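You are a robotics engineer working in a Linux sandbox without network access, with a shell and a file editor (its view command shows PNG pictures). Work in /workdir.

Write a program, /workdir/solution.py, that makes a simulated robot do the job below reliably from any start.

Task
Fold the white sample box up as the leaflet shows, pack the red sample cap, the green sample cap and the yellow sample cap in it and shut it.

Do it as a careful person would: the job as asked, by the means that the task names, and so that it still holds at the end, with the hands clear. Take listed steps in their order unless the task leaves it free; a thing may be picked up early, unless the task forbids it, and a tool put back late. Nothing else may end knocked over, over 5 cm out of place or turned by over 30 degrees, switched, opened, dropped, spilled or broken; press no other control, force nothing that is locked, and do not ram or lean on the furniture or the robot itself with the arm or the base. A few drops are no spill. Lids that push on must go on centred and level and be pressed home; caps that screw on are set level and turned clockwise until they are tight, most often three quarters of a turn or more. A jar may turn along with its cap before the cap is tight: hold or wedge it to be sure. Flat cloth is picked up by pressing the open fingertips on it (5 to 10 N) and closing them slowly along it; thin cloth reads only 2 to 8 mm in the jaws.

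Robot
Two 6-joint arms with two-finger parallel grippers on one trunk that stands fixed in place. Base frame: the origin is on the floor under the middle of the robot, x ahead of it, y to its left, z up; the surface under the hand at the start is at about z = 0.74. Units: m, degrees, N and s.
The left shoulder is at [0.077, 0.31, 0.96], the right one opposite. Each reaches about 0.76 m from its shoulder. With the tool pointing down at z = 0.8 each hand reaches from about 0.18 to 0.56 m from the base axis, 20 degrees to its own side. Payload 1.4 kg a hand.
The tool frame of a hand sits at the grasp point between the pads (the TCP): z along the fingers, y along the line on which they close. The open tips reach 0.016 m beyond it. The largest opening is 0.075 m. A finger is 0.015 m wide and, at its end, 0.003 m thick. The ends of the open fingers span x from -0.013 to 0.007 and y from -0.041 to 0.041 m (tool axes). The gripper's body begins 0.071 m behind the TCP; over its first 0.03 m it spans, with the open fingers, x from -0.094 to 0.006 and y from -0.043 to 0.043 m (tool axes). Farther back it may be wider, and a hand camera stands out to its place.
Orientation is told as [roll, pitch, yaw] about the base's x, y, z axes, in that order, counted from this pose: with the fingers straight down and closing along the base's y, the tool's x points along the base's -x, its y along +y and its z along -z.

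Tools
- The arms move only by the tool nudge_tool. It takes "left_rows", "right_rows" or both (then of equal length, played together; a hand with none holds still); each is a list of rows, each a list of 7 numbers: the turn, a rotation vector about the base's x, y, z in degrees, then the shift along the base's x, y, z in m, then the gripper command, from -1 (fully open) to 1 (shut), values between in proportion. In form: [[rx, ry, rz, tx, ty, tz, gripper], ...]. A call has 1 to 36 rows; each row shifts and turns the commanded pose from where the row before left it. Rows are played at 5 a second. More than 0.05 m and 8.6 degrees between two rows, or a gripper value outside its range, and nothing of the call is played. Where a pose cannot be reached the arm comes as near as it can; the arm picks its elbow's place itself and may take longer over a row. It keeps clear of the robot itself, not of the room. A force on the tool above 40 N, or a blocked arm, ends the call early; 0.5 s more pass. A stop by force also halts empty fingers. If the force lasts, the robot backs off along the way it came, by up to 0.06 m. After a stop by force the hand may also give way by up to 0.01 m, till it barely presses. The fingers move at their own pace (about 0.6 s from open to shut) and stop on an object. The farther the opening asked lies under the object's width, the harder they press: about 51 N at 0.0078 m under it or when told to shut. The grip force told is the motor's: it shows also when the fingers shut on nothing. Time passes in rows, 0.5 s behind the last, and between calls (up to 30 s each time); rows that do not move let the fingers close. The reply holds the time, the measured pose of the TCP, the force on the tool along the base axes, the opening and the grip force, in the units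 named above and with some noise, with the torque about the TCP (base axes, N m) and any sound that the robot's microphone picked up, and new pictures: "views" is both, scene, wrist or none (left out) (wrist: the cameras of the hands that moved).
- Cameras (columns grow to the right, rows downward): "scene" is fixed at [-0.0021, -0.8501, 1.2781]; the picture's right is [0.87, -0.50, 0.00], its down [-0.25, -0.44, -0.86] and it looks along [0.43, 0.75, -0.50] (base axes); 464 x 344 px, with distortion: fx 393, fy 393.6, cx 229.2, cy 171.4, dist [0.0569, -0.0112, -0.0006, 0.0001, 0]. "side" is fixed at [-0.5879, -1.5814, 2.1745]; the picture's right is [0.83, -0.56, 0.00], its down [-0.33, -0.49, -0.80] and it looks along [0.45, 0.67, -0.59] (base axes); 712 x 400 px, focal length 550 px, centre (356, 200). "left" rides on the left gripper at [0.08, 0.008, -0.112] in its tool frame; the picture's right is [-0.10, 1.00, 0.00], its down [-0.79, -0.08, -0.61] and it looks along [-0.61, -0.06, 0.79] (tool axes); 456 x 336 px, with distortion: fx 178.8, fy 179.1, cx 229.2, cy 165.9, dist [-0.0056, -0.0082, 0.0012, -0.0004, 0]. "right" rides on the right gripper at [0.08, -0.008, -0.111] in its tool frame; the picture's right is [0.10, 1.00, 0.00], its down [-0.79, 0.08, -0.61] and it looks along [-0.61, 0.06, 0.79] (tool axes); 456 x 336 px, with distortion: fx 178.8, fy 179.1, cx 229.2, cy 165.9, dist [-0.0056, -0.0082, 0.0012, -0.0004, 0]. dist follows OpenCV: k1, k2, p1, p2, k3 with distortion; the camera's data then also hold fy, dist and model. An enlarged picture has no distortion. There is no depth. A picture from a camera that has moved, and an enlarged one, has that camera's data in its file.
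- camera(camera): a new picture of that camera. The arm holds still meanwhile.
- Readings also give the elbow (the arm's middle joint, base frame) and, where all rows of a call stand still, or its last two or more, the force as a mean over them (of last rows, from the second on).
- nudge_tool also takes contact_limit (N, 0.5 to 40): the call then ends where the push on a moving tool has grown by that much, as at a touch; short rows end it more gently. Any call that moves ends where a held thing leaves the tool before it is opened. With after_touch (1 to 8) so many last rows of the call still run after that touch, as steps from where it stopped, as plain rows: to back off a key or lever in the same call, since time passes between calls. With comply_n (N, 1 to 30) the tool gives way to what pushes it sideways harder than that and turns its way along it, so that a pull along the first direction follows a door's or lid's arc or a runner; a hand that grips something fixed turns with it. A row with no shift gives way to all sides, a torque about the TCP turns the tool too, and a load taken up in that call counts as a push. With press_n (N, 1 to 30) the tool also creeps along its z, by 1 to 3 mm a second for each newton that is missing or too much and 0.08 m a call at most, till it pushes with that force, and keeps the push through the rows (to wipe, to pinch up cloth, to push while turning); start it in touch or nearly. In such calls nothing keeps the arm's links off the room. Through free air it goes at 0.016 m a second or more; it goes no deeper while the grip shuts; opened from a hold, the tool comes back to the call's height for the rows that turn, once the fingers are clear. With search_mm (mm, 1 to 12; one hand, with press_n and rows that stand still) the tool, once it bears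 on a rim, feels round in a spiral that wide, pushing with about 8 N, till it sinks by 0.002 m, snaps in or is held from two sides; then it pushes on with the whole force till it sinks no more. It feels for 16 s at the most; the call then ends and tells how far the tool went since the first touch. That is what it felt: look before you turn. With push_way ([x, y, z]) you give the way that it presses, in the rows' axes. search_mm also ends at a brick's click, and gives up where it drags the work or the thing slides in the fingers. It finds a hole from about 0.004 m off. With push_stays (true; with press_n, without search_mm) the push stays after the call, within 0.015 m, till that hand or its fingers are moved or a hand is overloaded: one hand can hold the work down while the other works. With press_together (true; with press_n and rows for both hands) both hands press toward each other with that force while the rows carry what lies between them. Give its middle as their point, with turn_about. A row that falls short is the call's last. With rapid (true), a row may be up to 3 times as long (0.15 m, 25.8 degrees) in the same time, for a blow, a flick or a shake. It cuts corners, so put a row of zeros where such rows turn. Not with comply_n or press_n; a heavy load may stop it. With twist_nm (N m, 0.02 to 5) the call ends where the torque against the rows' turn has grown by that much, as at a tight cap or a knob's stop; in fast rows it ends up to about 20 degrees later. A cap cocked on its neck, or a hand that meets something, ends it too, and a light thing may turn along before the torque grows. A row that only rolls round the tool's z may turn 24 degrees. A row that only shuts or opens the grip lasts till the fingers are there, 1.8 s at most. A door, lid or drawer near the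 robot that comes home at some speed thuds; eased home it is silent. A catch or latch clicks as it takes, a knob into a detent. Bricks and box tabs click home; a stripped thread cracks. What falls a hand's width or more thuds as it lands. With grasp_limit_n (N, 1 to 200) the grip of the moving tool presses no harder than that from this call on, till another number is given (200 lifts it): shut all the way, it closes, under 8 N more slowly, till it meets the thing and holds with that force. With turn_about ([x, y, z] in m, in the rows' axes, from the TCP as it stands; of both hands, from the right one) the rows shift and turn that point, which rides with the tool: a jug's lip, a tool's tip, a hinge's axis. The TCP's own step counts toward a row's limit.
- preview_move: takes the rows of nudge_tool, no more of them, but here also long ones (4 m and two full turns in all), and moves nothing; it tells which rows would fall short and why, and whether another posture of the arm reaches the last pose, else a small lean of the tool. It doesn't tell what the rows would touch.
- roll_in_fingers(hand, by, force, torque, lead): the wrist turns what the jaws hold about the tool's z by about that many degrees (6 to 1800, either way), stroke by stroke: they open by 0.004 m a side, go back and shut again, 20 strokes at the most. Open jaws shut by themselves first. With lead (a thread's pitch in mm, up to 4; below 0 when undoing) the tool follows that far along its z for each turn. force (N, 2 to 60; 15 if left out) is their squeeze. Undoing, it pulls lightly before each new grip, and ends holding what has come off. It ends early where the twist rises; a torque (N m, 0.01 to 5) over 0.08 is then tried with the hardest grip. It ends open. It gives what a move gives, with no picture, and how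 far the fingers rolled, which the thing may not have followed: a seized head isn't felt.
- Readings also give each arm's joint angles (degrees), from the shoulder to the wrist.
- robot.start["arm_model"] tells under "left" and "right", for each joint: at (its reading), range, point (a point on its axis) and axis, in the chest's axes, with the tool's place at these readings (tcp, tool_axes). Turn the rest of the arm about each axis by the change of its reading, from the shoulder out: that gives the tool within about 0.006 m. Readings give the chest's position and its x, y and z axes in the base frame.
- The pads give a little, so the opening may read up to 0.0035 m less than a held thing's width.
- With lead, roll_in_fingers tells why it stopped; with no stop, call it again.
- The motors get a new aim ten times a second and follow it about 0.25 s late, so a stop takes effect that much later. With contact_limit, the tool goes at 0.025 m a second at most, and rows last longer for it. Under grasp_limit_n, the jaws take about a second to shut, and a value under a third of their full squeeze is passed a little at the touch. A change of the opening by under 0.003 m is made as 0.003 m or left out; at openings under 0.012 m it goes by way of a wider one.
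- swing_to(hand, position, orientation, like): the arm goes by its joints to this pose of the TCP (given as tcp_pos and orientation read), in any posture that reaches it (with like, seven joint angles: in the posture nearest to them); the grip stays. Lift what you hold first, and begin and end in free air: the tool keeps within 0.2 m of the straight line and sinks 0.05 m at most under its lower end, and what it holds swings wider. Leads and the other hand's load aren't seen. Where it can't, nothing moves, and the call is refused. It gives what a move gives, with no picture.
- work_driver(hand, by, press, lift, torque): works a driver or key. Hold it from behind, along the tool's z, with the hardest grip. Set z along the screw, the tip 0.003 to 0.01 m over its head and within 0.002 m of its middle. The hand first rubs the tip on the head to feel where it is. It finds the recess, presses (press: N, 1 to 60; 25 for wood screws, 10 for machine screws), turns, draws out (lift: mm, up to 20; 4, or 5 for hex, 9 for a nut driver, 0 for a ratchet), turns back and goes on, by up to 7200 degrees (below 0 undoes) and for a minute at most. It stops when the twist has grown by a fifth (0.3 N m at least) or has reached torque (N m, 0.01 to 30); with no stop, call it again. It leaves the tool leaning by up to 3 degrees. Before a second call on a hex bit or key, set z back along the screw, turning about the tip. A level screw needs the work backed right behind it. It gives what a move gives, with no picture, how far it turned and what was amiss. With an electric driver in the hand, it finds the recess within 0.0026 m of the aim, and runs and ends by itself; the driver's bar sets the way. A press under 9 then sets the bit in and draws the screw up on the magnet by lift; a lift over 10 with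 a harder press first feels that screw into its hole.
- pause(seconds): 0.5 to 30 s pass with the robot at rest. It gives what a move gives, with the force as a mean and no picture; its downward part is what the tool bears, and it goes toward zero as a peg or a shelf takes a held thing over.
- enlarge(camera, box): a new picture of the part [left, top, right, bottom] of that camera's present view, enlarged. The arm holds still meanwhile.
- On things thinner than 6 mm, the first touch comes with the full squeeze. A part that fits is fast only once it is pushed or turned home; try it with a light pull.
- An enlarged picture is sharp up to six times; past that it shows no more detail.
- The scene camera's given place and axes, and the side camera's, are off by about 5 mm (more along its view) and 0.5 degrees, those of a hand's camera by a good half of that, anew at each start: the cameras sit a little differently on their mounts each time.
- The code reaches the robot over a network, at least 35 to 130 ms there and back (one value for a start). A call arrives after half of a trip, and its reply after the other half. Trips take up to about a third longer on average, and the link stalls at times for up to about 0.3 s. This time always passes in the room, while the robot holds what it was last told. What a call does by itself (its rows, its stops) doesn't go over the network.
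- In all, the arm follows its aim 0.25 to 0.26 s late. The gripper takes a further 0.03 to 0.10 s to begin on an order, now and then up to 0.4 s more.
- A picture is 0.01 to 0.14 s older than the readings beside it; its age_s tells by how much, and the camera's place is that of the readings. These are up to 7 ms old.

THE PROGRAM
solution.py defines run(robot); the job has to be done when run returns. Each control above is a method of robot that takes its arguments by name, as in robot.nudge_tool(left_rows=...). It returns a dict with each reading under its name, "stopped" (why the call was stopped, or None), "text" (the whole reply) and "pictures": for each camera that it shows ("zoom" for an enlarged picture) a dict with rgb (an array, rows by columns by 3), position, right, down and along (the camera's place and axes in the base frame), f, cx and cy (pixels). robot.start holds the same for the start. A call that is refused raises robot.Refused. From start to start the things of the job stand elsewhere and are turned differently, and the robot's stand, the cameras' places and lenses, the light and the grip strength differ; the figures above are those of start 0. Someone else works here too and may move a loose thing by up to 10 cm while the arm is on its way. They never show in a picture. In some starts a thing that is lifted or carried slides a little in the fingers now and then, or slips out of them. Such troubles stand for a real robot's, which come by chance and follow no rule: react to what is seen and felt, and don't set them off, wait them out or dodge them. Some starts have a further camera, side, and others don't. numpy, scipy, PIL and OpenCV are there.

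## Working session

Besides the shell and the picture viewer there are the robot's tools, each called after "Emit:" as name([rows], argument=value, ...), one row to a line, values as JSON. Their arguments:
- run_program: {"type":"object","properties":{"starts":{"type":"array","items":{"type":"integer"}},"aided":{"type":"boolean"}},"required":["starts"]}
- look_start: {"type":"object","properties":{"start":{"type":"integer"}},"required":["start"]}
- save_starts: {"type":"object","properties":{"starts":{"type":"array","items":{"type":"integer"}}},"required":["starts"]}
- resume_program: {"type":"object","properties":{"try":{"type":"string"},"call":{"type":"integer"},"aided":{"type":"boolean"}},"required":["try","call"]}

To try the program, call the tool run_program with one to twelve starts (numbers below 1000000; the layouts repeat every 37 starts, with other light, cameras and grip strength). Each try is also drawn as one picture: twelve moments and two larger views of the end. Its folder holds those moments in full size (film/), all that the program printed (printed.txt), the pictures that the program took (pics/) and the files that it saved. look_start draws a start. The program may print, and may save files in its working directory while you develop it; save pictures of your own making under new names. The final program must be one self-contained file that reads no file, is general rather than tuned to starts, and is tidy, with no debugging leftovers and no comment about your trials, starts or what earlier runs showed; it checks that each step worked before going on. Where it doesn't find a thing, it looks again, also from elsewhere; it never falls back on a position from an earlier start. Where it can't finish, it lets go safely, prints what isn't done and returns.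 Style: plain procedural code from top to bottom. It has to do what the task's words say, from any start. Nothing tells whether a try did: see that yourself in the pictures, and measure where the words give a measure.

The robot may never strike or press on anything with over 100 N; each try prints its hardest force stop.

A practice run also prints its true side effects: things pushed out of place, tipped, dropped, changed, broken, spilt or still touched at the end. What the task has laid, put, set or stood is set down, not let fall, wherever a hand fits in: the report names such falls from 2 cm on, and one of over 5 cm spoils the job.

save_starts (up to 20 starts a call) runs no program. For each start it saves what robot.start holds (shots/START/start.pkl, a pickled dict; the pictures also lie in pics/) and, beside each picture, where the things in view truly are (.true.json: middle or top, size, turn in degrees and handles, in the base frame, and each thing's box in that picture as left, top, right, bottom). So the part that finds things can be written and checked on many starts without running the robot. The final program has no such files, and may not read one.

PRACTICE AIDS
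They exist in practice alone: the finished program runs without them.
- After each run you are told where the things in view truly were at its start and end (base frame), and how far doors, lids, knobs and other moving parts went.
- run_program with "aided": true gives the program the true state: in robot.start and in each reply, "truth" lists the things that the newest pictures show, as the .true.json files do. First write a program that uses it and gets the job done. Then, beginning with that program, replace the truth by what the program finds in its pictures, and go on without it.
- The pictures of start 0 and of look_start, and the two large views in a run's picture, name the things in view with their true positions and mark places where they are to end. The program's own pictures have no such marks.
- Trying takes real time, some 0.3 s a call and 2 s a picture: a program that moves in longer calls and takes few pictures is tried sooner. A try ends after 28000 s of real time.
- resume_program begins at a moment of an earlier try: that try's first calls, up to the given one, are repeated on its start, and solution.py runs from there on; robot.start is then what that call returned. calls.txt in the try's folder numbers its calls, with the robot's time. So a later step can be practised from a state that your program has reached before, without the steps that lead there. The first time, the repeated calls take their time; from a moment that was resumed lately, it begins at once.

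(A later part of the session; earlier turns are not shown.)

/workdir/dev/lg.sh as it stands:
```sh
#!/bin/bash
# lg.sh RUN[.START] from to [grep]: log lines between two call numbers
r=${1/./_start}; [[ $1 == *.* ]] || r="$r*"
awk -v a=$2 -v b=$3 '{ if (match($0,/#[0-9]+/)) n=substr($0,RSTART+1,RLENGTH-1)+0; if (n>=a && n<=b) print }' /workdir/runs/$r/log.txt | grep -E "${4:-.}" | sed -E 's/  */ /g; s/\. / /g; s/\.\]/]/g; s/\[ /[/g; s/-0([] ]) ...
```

View /workdir/runs/138_start108/film.png

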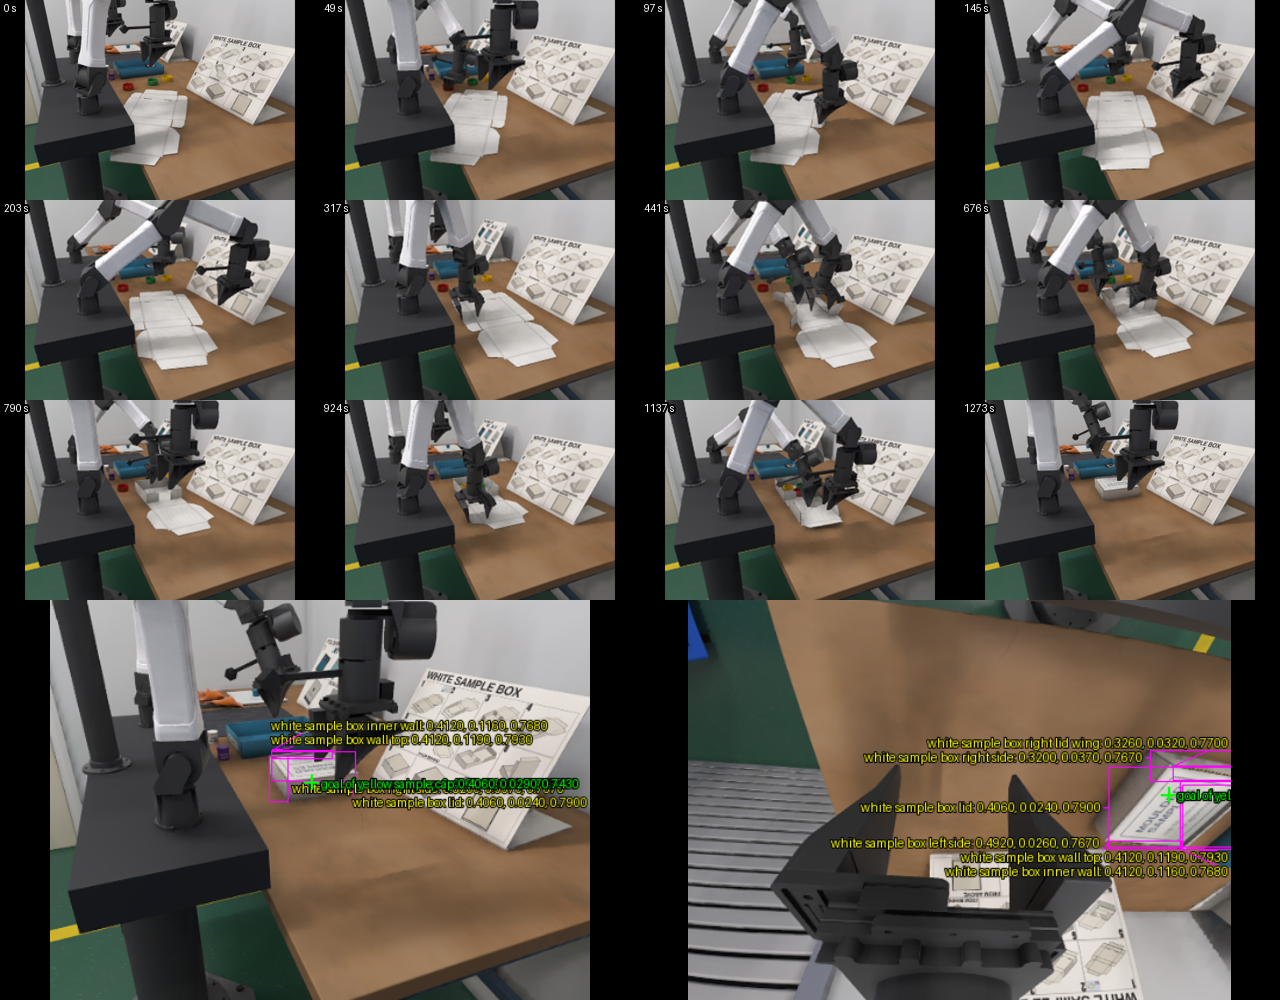

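```bash
cd /workdir; f(){ W=400 dev/lg.sh $1 $2 $3 'SEE|Trouble|STOP|REACH' | sed -E 's/box [0-9,-]+ \([0-9,-]+\)//; s/glance//' | awk -v k="$4" '{printf "%s %s %s %s", $1,$4,$5,$6; for(i=7;i<=NF;i++) if($i ~ k) printf " %s", $i; print ""}'; echo; }; f 138.101 555 640 '^llw'; f 138.95 519 580 '^llw'; f 138.77 147 275 '^(ls|lbe)='; f 138.84 346 385 '^(fw|wt|iw)'; W=150 dev/lg.sh 138.77 228 241 'fold_ear|lag'
```

```text
#555 inspect/look/ ok 183/0.92
#560 crease/pinch/look/ ok 159/0.95
#571 crease/pinch/inspect/look/ ok 186/0.93 llw=12
#574 side_hand/hold/look/ ok 315/0.95 llw=12
#580 push_over/look/ ok 202/0.83 llw=12
#603 inspect/look/ ok 243/0.85 llw=83
#606 push_over/look/ ok 147/0.86 llw=82
#626 inspect/look/ ok 189/0.80 llw=86(90)
#629 push_over/look/ ok 212/0.88 llw=88

#519 inspect/look/ ok 94/0.75
#524 crease/pinch/look/ ok 175/0.94
#534 crease/pinch/inspect/look/ ok 193/0.96 llw=11
#537 side_hand/hold/look/ ok 321/0.94 llw=11
#543 push_over/look/ ok 284/0.90 llw=11
#560 inspect/look/ ok 274/0.90 llw=86
#563 push_over/look/ ok 208/0.89 llw=86

#147 inspect/look/ ok 261/0.96
#152 crease/pinch/look/ ok 139/0.93
#163 crease/pinch/inspect/look/ ok 140/0.92 ls=8
#166 crease/pinch/look/ ok 140/0.92 ls=8
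#177 crease/pinch/inspect/look/ ok 138/0.90 ls=9
#180 side_hand/hold/look/ ok 422/0.95 ls=8
#186 push_over/look/ ok 148/0.95 ls=8
#204 inspect/look/ ok 251/0.93 ls=83 lbe=-11
#207 push_over/look/ ok 128/0.83 ls=84 lbe=-11
#223 inspect/look/ ok 270/0.92 ls=96 lbe=-45
#227 ear_hand/hold/look/ ok 434/0.96 ls=96 lbe=-45
#233 fold_ear/look/ ok 166/0.97 ls=96 lbe=-45
#241 a back ear
#248 recover/find_box NO 25/0.14 ls=80(96) lbe=90?(5)
#251 recover/find_box ok 412/0.92 ls=96 lbe=90?(5)
#254 recover/find_box ok 425/0.97 ls=96 lbe=4
#257 recover/find_box ok 379/0.96 ls=96 lbe=5
#260 ear_hand/go_to/drag/hold/look/ ok 159/0.96 ls=96 lbe=5
#266 ear_hand/go_to/drag/hold/look/ ok 235/0.96 ls=96 lbe=5

#346 stand_side/look/ ok 98/0.87 wt=0(4) iw=16(11)
#349 raise_front/look/ ok 226/0.93 wt=0(4) iw=16(11)
#358 inspect/look/ ok 241/0.89 fw=3 wt=1(5) iw=14
#361 raise_front/look/ ok 220/0.93 fw=2 wt=2(5) iw=15(12)
#370 inspect/look/ ok 244/0.87 fw=41 wt=2(7) iw=16
#373 roll_front/look/ ok 210/0.88 fw=41 wt=2(7) iw=16

 #228 fold_ear/ear_hand/hold l [34 -53 15] w0 F[0 -1 1]
 #229 fold_ear/ear_hand/hold l [38 -57 3] w0 F[0 0 2]
 #230 fold_ear/ear_hand/hold l [39 -60 0] w0 F[0 1 14]
 #231 fold_ear/travel r [-148 80 80] w0 F[0 1 0]
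#233 SEE r fold_ear/look/glance ok 166/0.97 box 396,-170,175 (389,-172,175) rs=90 ls=96 rfe=-39 rbe=-39 lfe=-45 lbe=-45
 #234 fold_ear/settle l [39 -60 0] w0 F[1 0 15] r [-148 80 67] w0 F[0 -1 1]
 lag r [3.1 -1.1 -2 ] aim [-145 80 65]
 #235 fold_ear l [39 -60 0] w0 F[0 0 15] r [-145 80 34] w0 F[-2 1 -1]
 #236 fold_ear/trace l [39 -60 0] w0 F[1 0 14] r [-125 101 27] w0 F[-1 0 0]
 lag r [-4.7 1 4.8] aim [-129 103 32]
 #237 fold_ear/trace l [39 -60 -1] w0 F[0 0 15] r [-100 125 30] w0 F[0 0 0]
 lag r [-1.2 1.8 1.7] aim [-101 127 32]
 #238 fold_ear/trace l [39 -60 0] w0 F[1 0 15] r [-81 133 31] w0 F[-1 -1 0]
 lag r [-0.3 0.2 0.6] aim [-81 133 32]
 #239 fold_ear/trace l [40 -59 -1] w0 F[0 -2 18] r [-75 130 34] w0 F[-2 1 -1]
 lag r [14.5 -2.3 -2.2] aim [-61 127 32]
 #240 fold_ear/trace l [41 -59 0] w0 F[0 -1 16] r [-70 121 36] w0 F[-4 2 2]
 lag r [25.9 -9.4 -3.9] aim [-46 111 32]
 #241 fold_ear/trace l [40 -59 1] w0 F[1 -2 18] r [-69 103 39] w0 F[-6 5 3]
 lag r [29.7 -11.3 -6.8] aim [-40 90 32]
```

```bash
cd /workdir; cat runs/{110,114,126,128,138}_*/log.txt | grep -E '^[0-9]+@[0-9]+ .* x[0-9]+:' | sed -E 's/^([0-9]+)@[0-9]+ .* x([0-9]+):.*/\1 \2/' | sort -n | uniq -c | awk '{a[$2]=a[$2]" x"$3":"$1} END{for(k=1;k<=21;k++) print k, a[k]}'; W=150 dev/lg.sh 138.101 583 650 'push_over|lag' | tail -62 | grep -v lag | cut -c1-120
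```

```text
1  x0:10 x1:10 x2:17 x3:6 x8:1
2  x1:37 x2:6 x3:1
3  x1:43
4  x1:35 x2:8
5  x1:38 x2:5
6  x1:43
7  x1:40 x2:2 x3:1
8  x1:43
9  x1:43
10  x1:38 x2:5
11  x1:42 x2:1
12  x1:41 x2:1 x5:1
13  x1:37 x2:1 x5:4
14  x1:38
15  x1:37 x2:1
16  x1:33 x2:5
17  x1:31 x2:6 x3:1
18  x1:32 x2:3 x5:3
19  x1:27 x2:7 x3:1 x5:1
20  x1:35
21  x1:31 x2:2 x3:1 x4:1
 #604 fold_wing/push_over/travel r [-61 274 87] w75 F[-1 -1 0]
#606 SEE r push_over/look/glance ok 147/0.86 box 415,15,176 (423,17,176) rs=90 ls=90 rfe=90 rbe=94 lfe=90 lbe=86 fw=90 w
 #607 fold_wing/push_over l [37 165 1] w0 F[0 0 14] r [-61 275 67] w75 F[1 0 0]
 #608 fold_wing/push_over/settle l [37 165 1] w0 F[1 0 14] r [-59 275 45] w75 F[0 0 0]
 #609 fold_wing/push_over/settle l [37 165 1] w0 F[0 -1 13] r [-58 276 36] w75 F[0 0 0]
 #610 fold_wing/push_over/trace l [35 163 1] w0 F[4 -2 18] r [-33 274 36] w75 F[-3 0 0]
 #611 fold_wing/push_over/trace l [37 164 0] w0 F[4 -1 19] r [-27 274 37] w75 F[-3 1 -1]
 #612 fold_wing/push_over/trace l [37 165 0] w0 F[4 -1 19] r [-26 273 39] w75 F[-1 1 1]
 #613 fold_wing/push_over/trace l [37 165 0] w0 F[5 -2 19] r [-27 274 39] w75 F[-2 0 0]
 #614 fold_wing/push_over/trace l [37 165 0] w0 F[4 -2 18] r [-27 275 39] w75 F[-2 0 0]
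 #615 fold_wing/push_over/trace l [37 165 0] w0 F[4 -2 20] r [-27 275 36] w75 F[0 0 1]
 #616 fold_wing/push_over/trace l [37 165 0] w0 F[2 -1 17] r [-28 276 31] w75 F[-2 -1 1]
 #617 fold_wing/push_over/trace l [37 165 0] w0 F[3 -2 17] r [-27 275 30] w75 F[-2 0 2]
 #618 fold_wing/push_over/trace l [37 165 0] w0 F[2 -2 18] r [-26 275 29] w75 F[-2 0 1]
 #619 fold_wing/push_over/trace l [38 165 0] w0 F[1 -2 16] r [-27 277 25] w75 F[-1 -1 4]
 #620 fold_wing/push_over/trace l [37 165 0] w0 F[1 -1 16] r [-26 276 24] w75 F[-2 -1 4]
 #621 fold_wing/push_over/trace l [37 165 0] w0 F[1 -1 16] r [-24 276 23] w75 F[-3 0 4]
 #622 fold_wing/push_over l [37 165 1] w0 F[1 -1 15] r [-20 276 18] w75 F[-1 0 5]
 #624 fold_wing/push_over l [39 166 1] w0 F[1 0 12] r [-64 275 95] w75 F[0 0 0]
 #627 fold_wing/push_over/travel r [-59 275 86] w75 F[-2 0 0]
#629 SEE r push_over/look/glance ok 212/0.88 box 413,16,176 (423,17,176) rs=90 ls=90 rfe=90 rbe=94 lfe=90 lbe=86 fw=90 w
 #630 fold_wing/push_over l [36 166 1] w0 F[0 -1 14] r [-57 275 65] w75 F[-1 0 1]
 #631 fold_wing/push_over/settle l [35 166 1] w0 F[0 -1 14] r [-54 275 44] w75 F[-1 0 0]
 #632 fold_wing/push_over/settle l [35 166 1] w0 F[-1 -1 14] r [-53 276 39] w75 F[1 0 -1]
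 #633 fold_wing/push_over/trace l [33 164 0] w0 F[3 -3 19] r [-31 273 37] w75 F[-3 0 -1]
 #634 fold_wing/push_over/trace l [35 165 0] w0 F[4 -1 18] r [-21 273 38] w75 F[-3 0 -1]
 #635 fold_wing/push_over/trace l [35 166 0] w0 F[6 -2 18] r [-22 274 39] w75 F[-1 1 1]
 #636 fold_wing/push_over/trace l [35 166 0] w0 F[4 -2 18] r [-25 274 41] w75 F[0 0 0]
 #637 fold_wing/push_over/trace l [36 166 0] w0 F[4 -3 19] r [-24 274 38] w75 F[-2 0 0]
 #638 fold_wing/push_over/trace l [35 166 0] w0 F[3 -2 18] r [-20 275 34] w75 F[-2 -1 2]
 #639 fold_wing/push_over/trace l [36 166 0] w0 F[3 -1 17] r [-19 276 29] w75 F[0 0 4]
 #640 fold_wing/push_over/trace l [36 167 0] w0 F[3 -2 17] r [-24 276 23] w75 F[-1 -1 3]
 #641 fold_wing/push_over/trace l [35 166 0] w0 F[1 -1 15] r [-24 277 22] w75 F[1 -1 6]
 #642 fold_wing/push_over/trace l [36 166 0] w0 F[1 0 15] r [-24 277 23] w75 F[-1 -1 4]
 #643 fold_wing/push_over l [35 167 1] w0 F[1 -1 14] r [-17 275 13] w75 F[-4 -1 4]
 #645 fold_wing/push_over l [37 167 1] w0 F[0 -1 13] r [-63 275 95] w75 F[2 0 0]
```

```bash
cd /workdir; grep -l "held thing left" runs/*/log.txt; for r in $(grep -l "held thing left" runs/1*/log.txt); do echo $r; n=$(grep -m1 "STOP.*held thing left" $r | sed -E 's/#([0-9]+).*/\1/'); d=$(basename $(dirname $r)); W=140 dev/lg.sh ${d/_start/.} $((n-3)) $((n+22)) 'CAPS|STOP|move_cap l|travel l|take_cap l' | head -9; done; W=140 dev/lg.sh 138.107 481 530 'CAPS|STOP|step'
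```

```text
runs/083_start13/log.txt
runs/093_start16/log.txt
runs/093_start3/log.txt
runs/094_start4/log.txt
runs/110_start11/log.txt
runs/110_start17/log.txt
runs/126_start34/log.txt
runs/128_start34/log.txt
runs/138_start96/log.txt
runs/110_start11/log.txt
#375 CAPS green [444 250][437 251]
 #376 pack/move_cap/take_cap l [-48 -264 7] w75 F[0 1 0]
 #377 pack/move_cap/take_cap l [-47 -264 6] w57 F[0 0 0]
#378 STOP pack/move_cap stopped in row 5 (left hand): the held thing left the tool; the commanded pose is now the 
 #378 pack/move_cap l [-45 -265 74] w42 F[-1 0 1]
 #383 recover/overlook/travel l [126 -345 203] w75 F[-1 -1 -2]
 #393 recover/overlook/travel l [127 -153 204] w75 F[0 0 -1]
#395 CAPS red [411 -63][398 -55] green [431 257][434 254] yellow [590 140][593 143]
 #396 move_cap/take_cap/see_cap/travel l [-28 -272 79] w75 F[-1 0 0]
runs/110_start17/log.txt
#508 CAPS
 #509 move_cap/bring_cap/travel l [-1 41 82] w57 F[-1 1 0]
#510 STOP move_cap/set_down/settle stopped in row 3 (left hand): the held thing left the tool; the commanded pose is now the 
 #515 recover/overlook/travel l [134 -344 204] w75 F[0 1 1]
 #525 recover/overlook/travel l [132 -149 204] w75 F[1 0 1]
#527 CAPS red [405 -63][410 -48] green [470 151][472 164]
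 #528 move_cap/take_cap/see_cap/travel l [-65 -168 80] w75 F[3 1 1]
#530 CAPS red [404 -62][410 -48] green [470 153][472 164] yellow [604 238][603 252]
runs/126_start34/log.txt
#694 CAPS red [402 -73][400 -62] green [426 164][426 165] yellow [524 157][525 158]
 #695 pack/move_cap/take_cap l [-25 -183 11] w75 F[-1 0 -1]
 #696 pack/move_cap/take_cap l [-24 -184 9] w56 F[0 0 0]
#697 STOP pack/move_cap stopped in row 5 (left hand): the held thing left the tool; the commanded pose is now the 
 #697 pack/move_cap l [-23 -185 81] w38 F[1 -1 0]
 #702 recover/overlook/travel l [133 -348 203] w75 F[1 1 1]
 #712 recover/overlook/travel l [132 -149 205] w75 F[1 -1 -1]
#714 CAPS red [401 -63][400 -62] green [417 164][421 166] yellow [522 157][525 158]
 #715 move_cap/take_cap/see_cap/travel l [-17 -183 80] w75 F[1 0 -1]
runs/128_start34/log.txt
 #574 pack/move_cap/take_cap l [-30 -176 10] w75 F[1 -1 0]
 #575 pack/move_cap/take_cap l [-29 -177 7] w56 F[0 1 1]
 #576 pack/move_cap l [-27 -178 75] w56 F[-1 1 0]
#577 STOP move_cap/bring_cap/travel stopped in row 9 (left hand): the held thing left the tool; the commanded pose is now the 
 #577 move_cap/bring_cap/travel l [-34 -40 84] w38 F[0 1 -1]
 #582 recover/overlook/travel l [129 -343 203] w75 F[0 -1 0]
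 #592 recover/overlook/travel l [129 -151 205] w75 F[1 0 0]
#594 CAPS red [401 -62][397 -53] green [436 105][426 110] yellow [522 155][525 158]
 #595 move_cap/take_cap/see_cap/travel l [-37 -118 79] w75 F[0 1 0]
runs/138_start96/log.txt
 #459 pack/move_cap/take_cap l [-151 -309 12] w75 F[-1 0 0]
 #460 pack/move_cap/take_cap l [-151 -308 9] w57 F[-3 0 0]
 #461 pack/move_cap l [-151 -307 78] w57 F[0 -1 0]
#462 STOP move_cap/bring_cap/travel stopped in row 10 (left hand): the held thing left the tool; the commanded pose is now the
 #462 move_cap/bring_cap/travel l [-2 -77 80] w42 F[-2 1 0]
 #467 recover/overlook/travel l [129 -345 203] w75 F[-1 -1 2]
 #477 recover/overlook/travel l [129 -151 207] w75 F[1 0 0]
#479 CAPS red [402 -61][401 -64] green [434 3][435 -3] yellow [453 141][458 133]
 #480 move_cap/take_cap/see_cap/travel l [-56 -155 78] w75 F[1 0 -1]
#481 CAPS red [384 -58][369 -58] green [422 6][406 5] yellow [667 40][655 39]
==== step 17 call 481 the yellow cap is packed
#484 CAPS yellow [668 41][655 39]
#488 CAPS yellow [667 42][655 39]
#499 CAPS yellow [515 160][504 160]
#502 CAPS red [381 -58][369 -58] green [417 4][406 5] yellow [515 162][504 160]
#506 CAPS red [382 -59][369 -58] yellow [515 162][504 160]
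#512 CAPS
#520 CAPS red [384 -59][369 -58] green [423 4][406 5] yellow [349 6][334 6]
==== step 18 call 520 a wing is up
#523 CAPS red [384 -59][369 -58] green [421 3][406 5] yellow [348 6][334 6]
```

```bash
cd /workdir; ls; ls src dev; wc -l src/*.py; cat dev/build.py
```

```text
dev
pics
runs
shots
solution.py
src
start0
dev:
L.py
am.py
base.py
body.pkl
build.py
chk.py
cm.py
dry.py
e.py
e1.py
e10.py
e11.py
e12.py
e13.py
e14.py
e15.py
e2.py
e3.py
e4.py
e5.py
e6.py
e7.py
e8.py
e9.py
fit11.pkl
fit2.pkl
fit7.pkl
fitkp.py
fv.py
g1.py
g2.py
geo.py
hook.py
kin.py
lay.py
lg.sh
lib.py
mont.py
offs.py
ops.py
ov.py
ov2.py
ov3.py
pin.py
pin2.py
pn.py
pv.py
q.py
q1.py
q2.py
q3.py
q4.py
r1.py
r2.py
r3.py
r4.py
r5.py
r6.py
r7.py
r8.py
rim.py
rw.py
sides.py
sides2.py
sm.sh
sub.py
sv.py
t1.py
t2.py
t3.py
t4.py
t5.py
t6.py
t7.py
t8.py
tk.py
top.npy
v0.py
v1.py
v2.py
v3.py
v4.py
v5.py
v6.py
v7.py
v8.py
vis.py
x1.py
x10.py
x11.py
x12.py
x13.py
x14.py
x15.py
x16.py
x17.py
x18.py
x2.py
x3.py
x4.py
x5.py
x6.py
x7.py
x8.py
x9.py

src:
a_base.py
b_move.py
c_see.py
d_table.py
e_fold.py
f_lid.py
z_run.py
  182 src/a_base.py
  280 src/b_move.py
  523 src/c_see.py
  387 src/d_table.py
  346 src/e_fold.py
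  217 src/f_lid.py
   85 src/z_run.py
 2020 total
"""build.py [final] | [last=N] [from=RUN:STEP|RUN:vCALL] [quiet] [extra=file]"""
import sys,glob,pickle
src=''.join(open(f).read() for f in sorted(glob.glob('/workdir/src/*.py')))
A=dict((a.split('=')+[1])[:2] for a in sys.argv[1:])
if 'final' not in A:
    run,step=A.get('from',':0').split(':')
    if run:
        run=glob.glob('/workdir/runs/'+(run.replace('.','_start') if '.' in run else run+'*'))[0].split('/')[-1]
        if step[0]=='v': print('resume',run,'call',step[1:]); step='-'+step[1:]
        else: print('resume',run,'call',pickle.load(open('/workdir/runs/%s/ck.pkl'%run,'rb'))[int(step)]['n'])
    src+='\nFROM_RUN,FROM_STEP,LAST_STEP,VERBOSE=%r,%s,%s,%s\n'%(run,step,A.get('last',99),'quiet' not in A)+open('/workdir/dev/hook.py').read()
    if 'extra' in A: src+=open(A['extra']).read()
compile(src,'solution.py','exec'); open('/workdir/solution.py','w').write(src)
```

```bash
cd /workdir; cat src/z_run.py; cat src/f_lid.py
```

```text
# ---------------------------------------------------------------- the job

def begin(robot):
    S.__dict__.clear()
    S.robot, S.reading, S.clicked = robot, robot.start, False
    S.arm = {h: arm_model(robot.start, h) for h in HANDS}
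    S.sent = {h: (read_pose(h), 75) for h in HANDS}
    S.bias = {h: np.zeros(6) for h in HANDS}
    S.holding, S.held_at, S.lost = dict.fromkeys(HANDS), None, dict.fromkeys(HANDS, False)
    S.mount, S.mounts_seen = {}, {h: [] for h in HANDS}
    S.estimate = np.r_[400, 0, 180, TABLE_Z, np.zeros(48)].astype(float)
    S.cov = np.diag(np.r_[0, 0, 0, 6, ARM_SPREAD, ARM_SPREAD] ** 2)
    S.angle, S.doubt, S.unknown = dict.fromkeys(HINGES, 0.), dict.fromkeys(HINGES, 0.), {}
    S.edge, S.caps, S.unchecked = 0, {}, set()


def recover():
    """Free both hands and see afresh where the box and the caps are."""
    back_off()
    y = S.estimate[1]
    views = [overlook('left', 330), overlook('right', np.clip(y - 60, -330, -80)), overlook('right', -380),
             overlook('left', np.clip(y + 150, 0, 200))]
    if not find_box(views):
        raise Mishap('the box is not seen')
    see_caps(views)


def achieve(what, done, action, *arguments, tries=5, needed=True):
    """Do a step, with more effort each time, until its result is seen."""
    upset = False
    for effort in range(tries + 1):
        try:
            if upset:
                recover()
            upset = False
            if done():
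                return
            if effort < tries:
                action(*arguments, min(effort, 2))
        except Mishap as trouble:
            print('Trouble before %s: %s' % (what, trouble))
            upset = True
    if needed or upset:
        raise Failed('could not see to it that ' + what)


def clear_caps():
    achieve('the caps are out of the way', lambda: not caps_in_the_way(), lambda _: put_aside(caps_in_the_way()[0]), tries=8)


def do_job():
    survey()
    clear_caps()
    achieve('the card lies where it is folded', lambda: is_at(S.tray_spot, 12, 4), lambda _: go_to(S.tray_spot, 12, 4))
    for s in (1, -1):
        achieve('a side is up', folded(('side', s), 87.5), fold_side, s)
    for s in (-1, 1):
        achieve('a back ear is in', folded(('ear', s, 1), 78), fold_ear, s, 1)
    achieve('the inner wall is off the table', folded('inner', 9), crease_inner)
    for s in (-1, 1):
        achieve('a front ear is in', folded(('ear', s, -1), 84), fold_ear, s, -1)
    for s in (1, -1):
        achieve('a side is upright', lambda: abs(S.angle['side', s] - 89.7) < 1.3, stand_side, s, tries=3, needed=False)
    achieve('the front wall is up', folded('front', 30), raise_front)
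    achieve('the tabs are locked', front_locked, lock_front)
    expect_locked(0)
    achieve('the tray stands by the caps', lambda: is_at(S.packing_spot, 25, 10), lambda _: go_to(S.packing_spot, 25, 10))
    for colour in COLOURS:
        achieve('the %s cap is packed' % colour, lambda: is_packed(colour), pack, colour, tries=8)
    for s in (1, -1):
        achieve('a wing is up', folded(('wing', s), 90), fold_wing, s)
    achieve('the flap is up', folded('flap', 48), fold_flap)
    achieve('the lid is shut', is_shut, shut_lid, tries=4)


def run(robot):
    begin(robot)
    try:
        do_job()
        print('The box is folded, packed and shut.')
    except (Failed, Mishap) as trouble:
        print('The job is not finished:', trouble)
    back_off()


# ---------------------------------------------------------------- packing, and the lid

PLACES = (vec(0, 42), vec(-36, -20), vec(36, -20))


def in_box(colour):
    return apply(inv(box_frame()), vec(*S.caps[colour]))[:2]


def clears_lid(colour):
    """Whether a cap is in the box, and off the places where the wings and the flap come down."""
    x, y = in_box(colour)
    return abs(x) < 46 and -42 < y < 60


def is_packed(colour):
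    return clears_lid(colour) and colour not in S.unchecked


def pack(colour, effort):
    def place():
        others = [in_box(c) for c in COLOURS if c != colour]
        P = max(PLACES, key=lambda P: min(62, *norm(P[:2] - others, axis=1)))
        return apply(box_frame(), P)[:2], 3

    go_to(S.packing_spot, 35, 15)
    if clears_lid(colour):
        see_cap(colour, from_table(vec(*S.caps[colour], 85), toward_shoulder('left', S.caps[colour], 0, 10))._replace(w=75))
    elif not move_cap(colour, place, LEANS, into_box=True):
        put_aside(colour)


def fold_wing(s, effort):
    name, C, L = ('wing', s), vec(82 * s, 276), 43.5
    go_to(S.lid_spot, 25, 8, lambda: can_be_lifted(name, C, L))
    crease(name, C, L, pointing(90, (0, 10)), 25)
    h, R = side_hand(s, 174, 288)
    push_over(h, name, vec(82, 208) if s > 0 else C, L, R, 75, 160, 4.5 + 0.5 * effort, (7 + 2 * effort,), 1 + 3 * effort)
    inspect(h)


def fold_flap(effort):
    C, L = vec(0, 316), 43
    go_to(S.lid_spot, 30, 10)
    crease('flap', C, L, pointing(0), 25)
    release('right')
    travel('right', Aim(vec(0, 340, 110), pointing(0, (0, 8)), 35))
    hold('left', vec(5, 188, 3), pointing(0, (12, -34)), 16)
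    push_over('right', 'flap', C, L, pointing(0, (0, 8)), 35, 125 + 10 * effort, 4.8)
    inspect('right')


def across(angle):
    return vec(0, *cos_sin(angle))


def on_lid(angle, along, off=0.):
    """A point along the lid, and off its inner face, when back wall and lid together have turned by that angle."""
    return vec(0, 91.6, 1.5) + 51 * across(min(90, 0.84 * angle)) + along * across(angle) + off * across(angle + 90)


def lid_angle():
    return S.angle['back'] + S.angle['lid']


def steady_tray():
    """Rest the left hand's fingers on the front wall, out of the lid's way."""
    a = Aim(vec(0, -85, 55), pointing(90, (0, -43)), at=vec(-18, 0, 3))
    release('left')
    travel('left', shifted(a, 50 * Z))
    look('left')
    settle('left', shifted(a, 10 * Z))
    move('left', a._replace(F=-2 * Z), step=4, wait=1)
    move('left', a._replace(F=vec(0, 1.5, -11)), step=15, wait=1)


def lift_lid(effort):
    """Raise the lid by its flap, so that it stays off the table."""
    def aim(angle, w=0, force=0.):
        R = pointing(0, (min(25, 0.6 * angle), 0), (0, 90 - 0.8 * angle - S.angle['flap']))
        return Aim(on_lid(angle, 173.4) + 24 * across(angle + S.angle['flap']), R, w, force * across(angle + 90))

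    start = lid_angle()
    travel('right', shifted(aim(start, 36), 55 * Z))
    look('right')
    settle('right', shifted(aim(start, 36), 35 * across(start + S.angle['flap'])), times=1)
    move('right', aim(start, 36), wait=1)
    move('right', aim(start), wait=5, grasp_limit_n=12)
    if not 0.3 < opening('right') < 9:
        raise Mishap('the flap is not in the jaws')
    expect('back', 10, anywhere=(0, 60))
    expect('lid', 3, anywhere=(-20, 40))
    move('right', *[aim(a, 0, 0.7) for a in np.linspace(start, 55, 9)[1:]], wait=15)
    move('right', *map(aim, (44, 33, 22)), wait=1)
    move('right', aim(22, 40), wait=2, grasp_limit_n=200)
    move('right', shifted(aim(22, 40), 45 * across(22 + S.angle['flap'])))
    inspect('right')


def swing_lid():
    """Push the lid over from behind; the hand opens as it goes, so that one finger stays behind the back wall.

    A lid that is creased already would set its wings on the ears, so then the back wall is pushed upright first.
    """
    def aim(angle):
        R, w = pointing(0, (0, np.interp(angle, [50, 110], [45, 25]))), np.interp(angle, [55, 110], [0, 54])
        along = np.interp(angle, [50, 120], [150, 48])
        P = on_lid(angle, along, -4) if angle > 45 else on_lid(angle, 173.4) - 45 * across(45) - 5 * across(135)
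        way = across(angle + 90 if angle < 120 else np.interp(angle, [120, 140], [235, 265]))
        return Aim(P, R, w, np.interp(angle, [0, 90, 180], [40, 120, 190]) / along * way, fingertip(R, -Y, w))

    def low(y, z, lean, w, forward=0., down=0.):
        R = pointing(0, (0, lean))
        return Aim(vec(0, y, z), R, w, vec(0, -forward, -down), fingertip(R, -Y, w))

    edge = Aim(vec(0, 316), pointing(0, (0, 45)))
    travel('right', shifted(edge, vec(0, 45, 72)))
    if S.angle['lid'] > 30:
        settle('right', low(185, 48, 48, 0))
        path = [low(*step) for step in ((131, 50, 48, 0), (111, 56, 46, 0, 1.5), (90, 61, 42, 0, 2.5, 0.5),
                                        (73, 72, 34, 30, 3, 1), (60, 77, 28, 54, 2.5, 2))] + [aim(154)]
    else:
        settle('right', shifted(edge, vec(0, 20, 6.5)))
        move('right', shifted(edge, vec(0, -20, 5.5)), step=10, wait=1)
        path = [aim(angle) for angle in (25, 45, 65, 85, 103, 120, 133, 145, 154)]
    expect('back', 50, anywhere=(0, 100))
    expect('lid', 50, anywhere=(-10, 100))
    trace('right', path, gain=0.6, most=30, limit=20)
    forget('right')
    move('right', aim(154)._replace(P=where('right', aim(154).at), F=-4 * Z), wait=1)


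def leave_tray():
    """Take the left hand off the front wall; the box may then slide with the right hand, which keeps the lid down."""
    forget('left')
    before = where('right')
    way = ((-66, 63), (-66, 70), (-140, 80))
    move('left', *[Aim(vec(0, y, z), pointing(90, (0, -43)), at=TIP + 6 * X) for y, z in way], wait=3)
    S.estimate[:2] += box_frame()[:2, :2] @ (where('right') - before)[:2]


def behind_box(force=0.):
    return Aim(vec(0, 95.5, 44), pointing(0, (0, 40)), F=-force * Y)


def tuck(start):
    """Lay a finger flat against the flap to bend it in, and lower the lid with the other; the right hand backs the box.

    Once the flap is behind the front wall the jaws open, which frees the finger from under the lid's edge.
    """
    def aim(angle, along, tilt, w=75, forward=0., down=0.):
        R = pointing(0, (8, 0), (0, min(180 - angle - tilt, 8)))
        return Aim(on_lid(angle, along, -2), R, w, forward * across(angle + 180) - down * Z, fingertip(R, Y, w))

    bend = ((157, 128, 20, 75, 0.5, 1, 1.5), (157, 118, 22, 66, 3, 1, 3.5), (157, 106, 23, 63, 6, 1.5, 6),
            (163, 106, 23, 63, 6, 1.5, 6), (170, 106, 22, 63, 6, 2, 6), (170, 110, 20, 63, 1.5, 2, 2.5))
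    lower = ((170.5, 114, 14.5, 75, 0, 2, 1.5), (172, 118, 7, 75, 0, 2, 1), (175, 120, -1, 75, 0, 2, 0.5),
             (179, 120, -8, 75, 0, 3, 0))
    travel('left', shifted(aim(128, 140, 20), vec(0, -170, 40)))
    move('left', shifted(aim(128, 140, 20), 35 * Z))
    settle('left', aim(128, 140, 20))
    move('left', aim(138, 138, 20), aim(148, 135, 20, down=0.5), aim(157, 132, 20, down=1), step=10, wait=1)
    forget('right')
    move('right', shifted(behind_box(), vec(0, 18, 46)), shifted(behind_box(), 15 * Y))
    settle('right', shifted(behind_box(), 9 * Y), times=1)
    for angle, *step, back in bend + lower if start < 169.5 else lower[1:]:
        a = aim(max(angle, min(start, 167)), *step)
        play({'left': [command('left', a)], 'right': [command('right', behind_box(back))]}, step=10, wait=1)
        S.bias['left'][2] -= 0.6 * np.clip(where('left', a.at)[2] - a.P[2] - 1, 0, 4)
    move('right', shifted(behind_box(), vec(0, 35, 8)), shifted(behind_box(), vec(0, 70, 20)))
    call('pause', seconds=4)
    move('left', aim(177, 120, -8), aim(173, 120, -8), step=4, wait=1)
    move('left', aim(160, 130, 12), shifted(aim(160, 130, 12), vec(0, -110, 50)))
    may_have_moved(10, 2)


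def see_lid():
    """A box that is shut, or nearly, shows no cap and has the outline of one. Any other lid has sprung open."""
    park('right')
    for a in (Aim(vec(75, -75, 160), pointing(-45, (17, -17))), Aim(vec(110, -190, 170), pointing(0))):
        travel('left', a)
        view = take_view('left')
        S.unknown.clear()
        for name, angle, doubt in (('back', 88, 2), ('lid', 90, 4), ('flap', 88, 0)):
            expect(name, angle, doubt)
        if not see_caps([view]) and absorb(view, 0.85):
            return
        expect('back', 48, anywhere=(0, 100))
        expect('lid', 40, anywhere=(-10, 100))
        expect('flap', 55, 10)
    a = Aim(vec(15, -90, 165), pointing(0), 75)
    travel('left', a._replace(R=eased('left', a)))
    look('left')


def is_shut():
    if not known('back', 'lid'):
        see_lid()
    return known('back', 'lid') and lid_angle() > 175.5


def shut_lid(effort):
    """A lid that stays nearly shut, as with its flap on top of the front wall, only has to be tucked in again."""
    start = lid_angle() if known('back', 'lid') else 0
    if start > 158:
        travel('right', shifted(behind_box(), vec(0, 30, 60)))
        expect('lid', 90, anywhere=(-10, 100))
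    else:
        go_to(S.shutting_spot, 20, 10)
        steady_tray()
        if lid_angle() < 8:
            lift_lid(effort)
        swing_lid()
        leave_tray()
    tuck(start)
```

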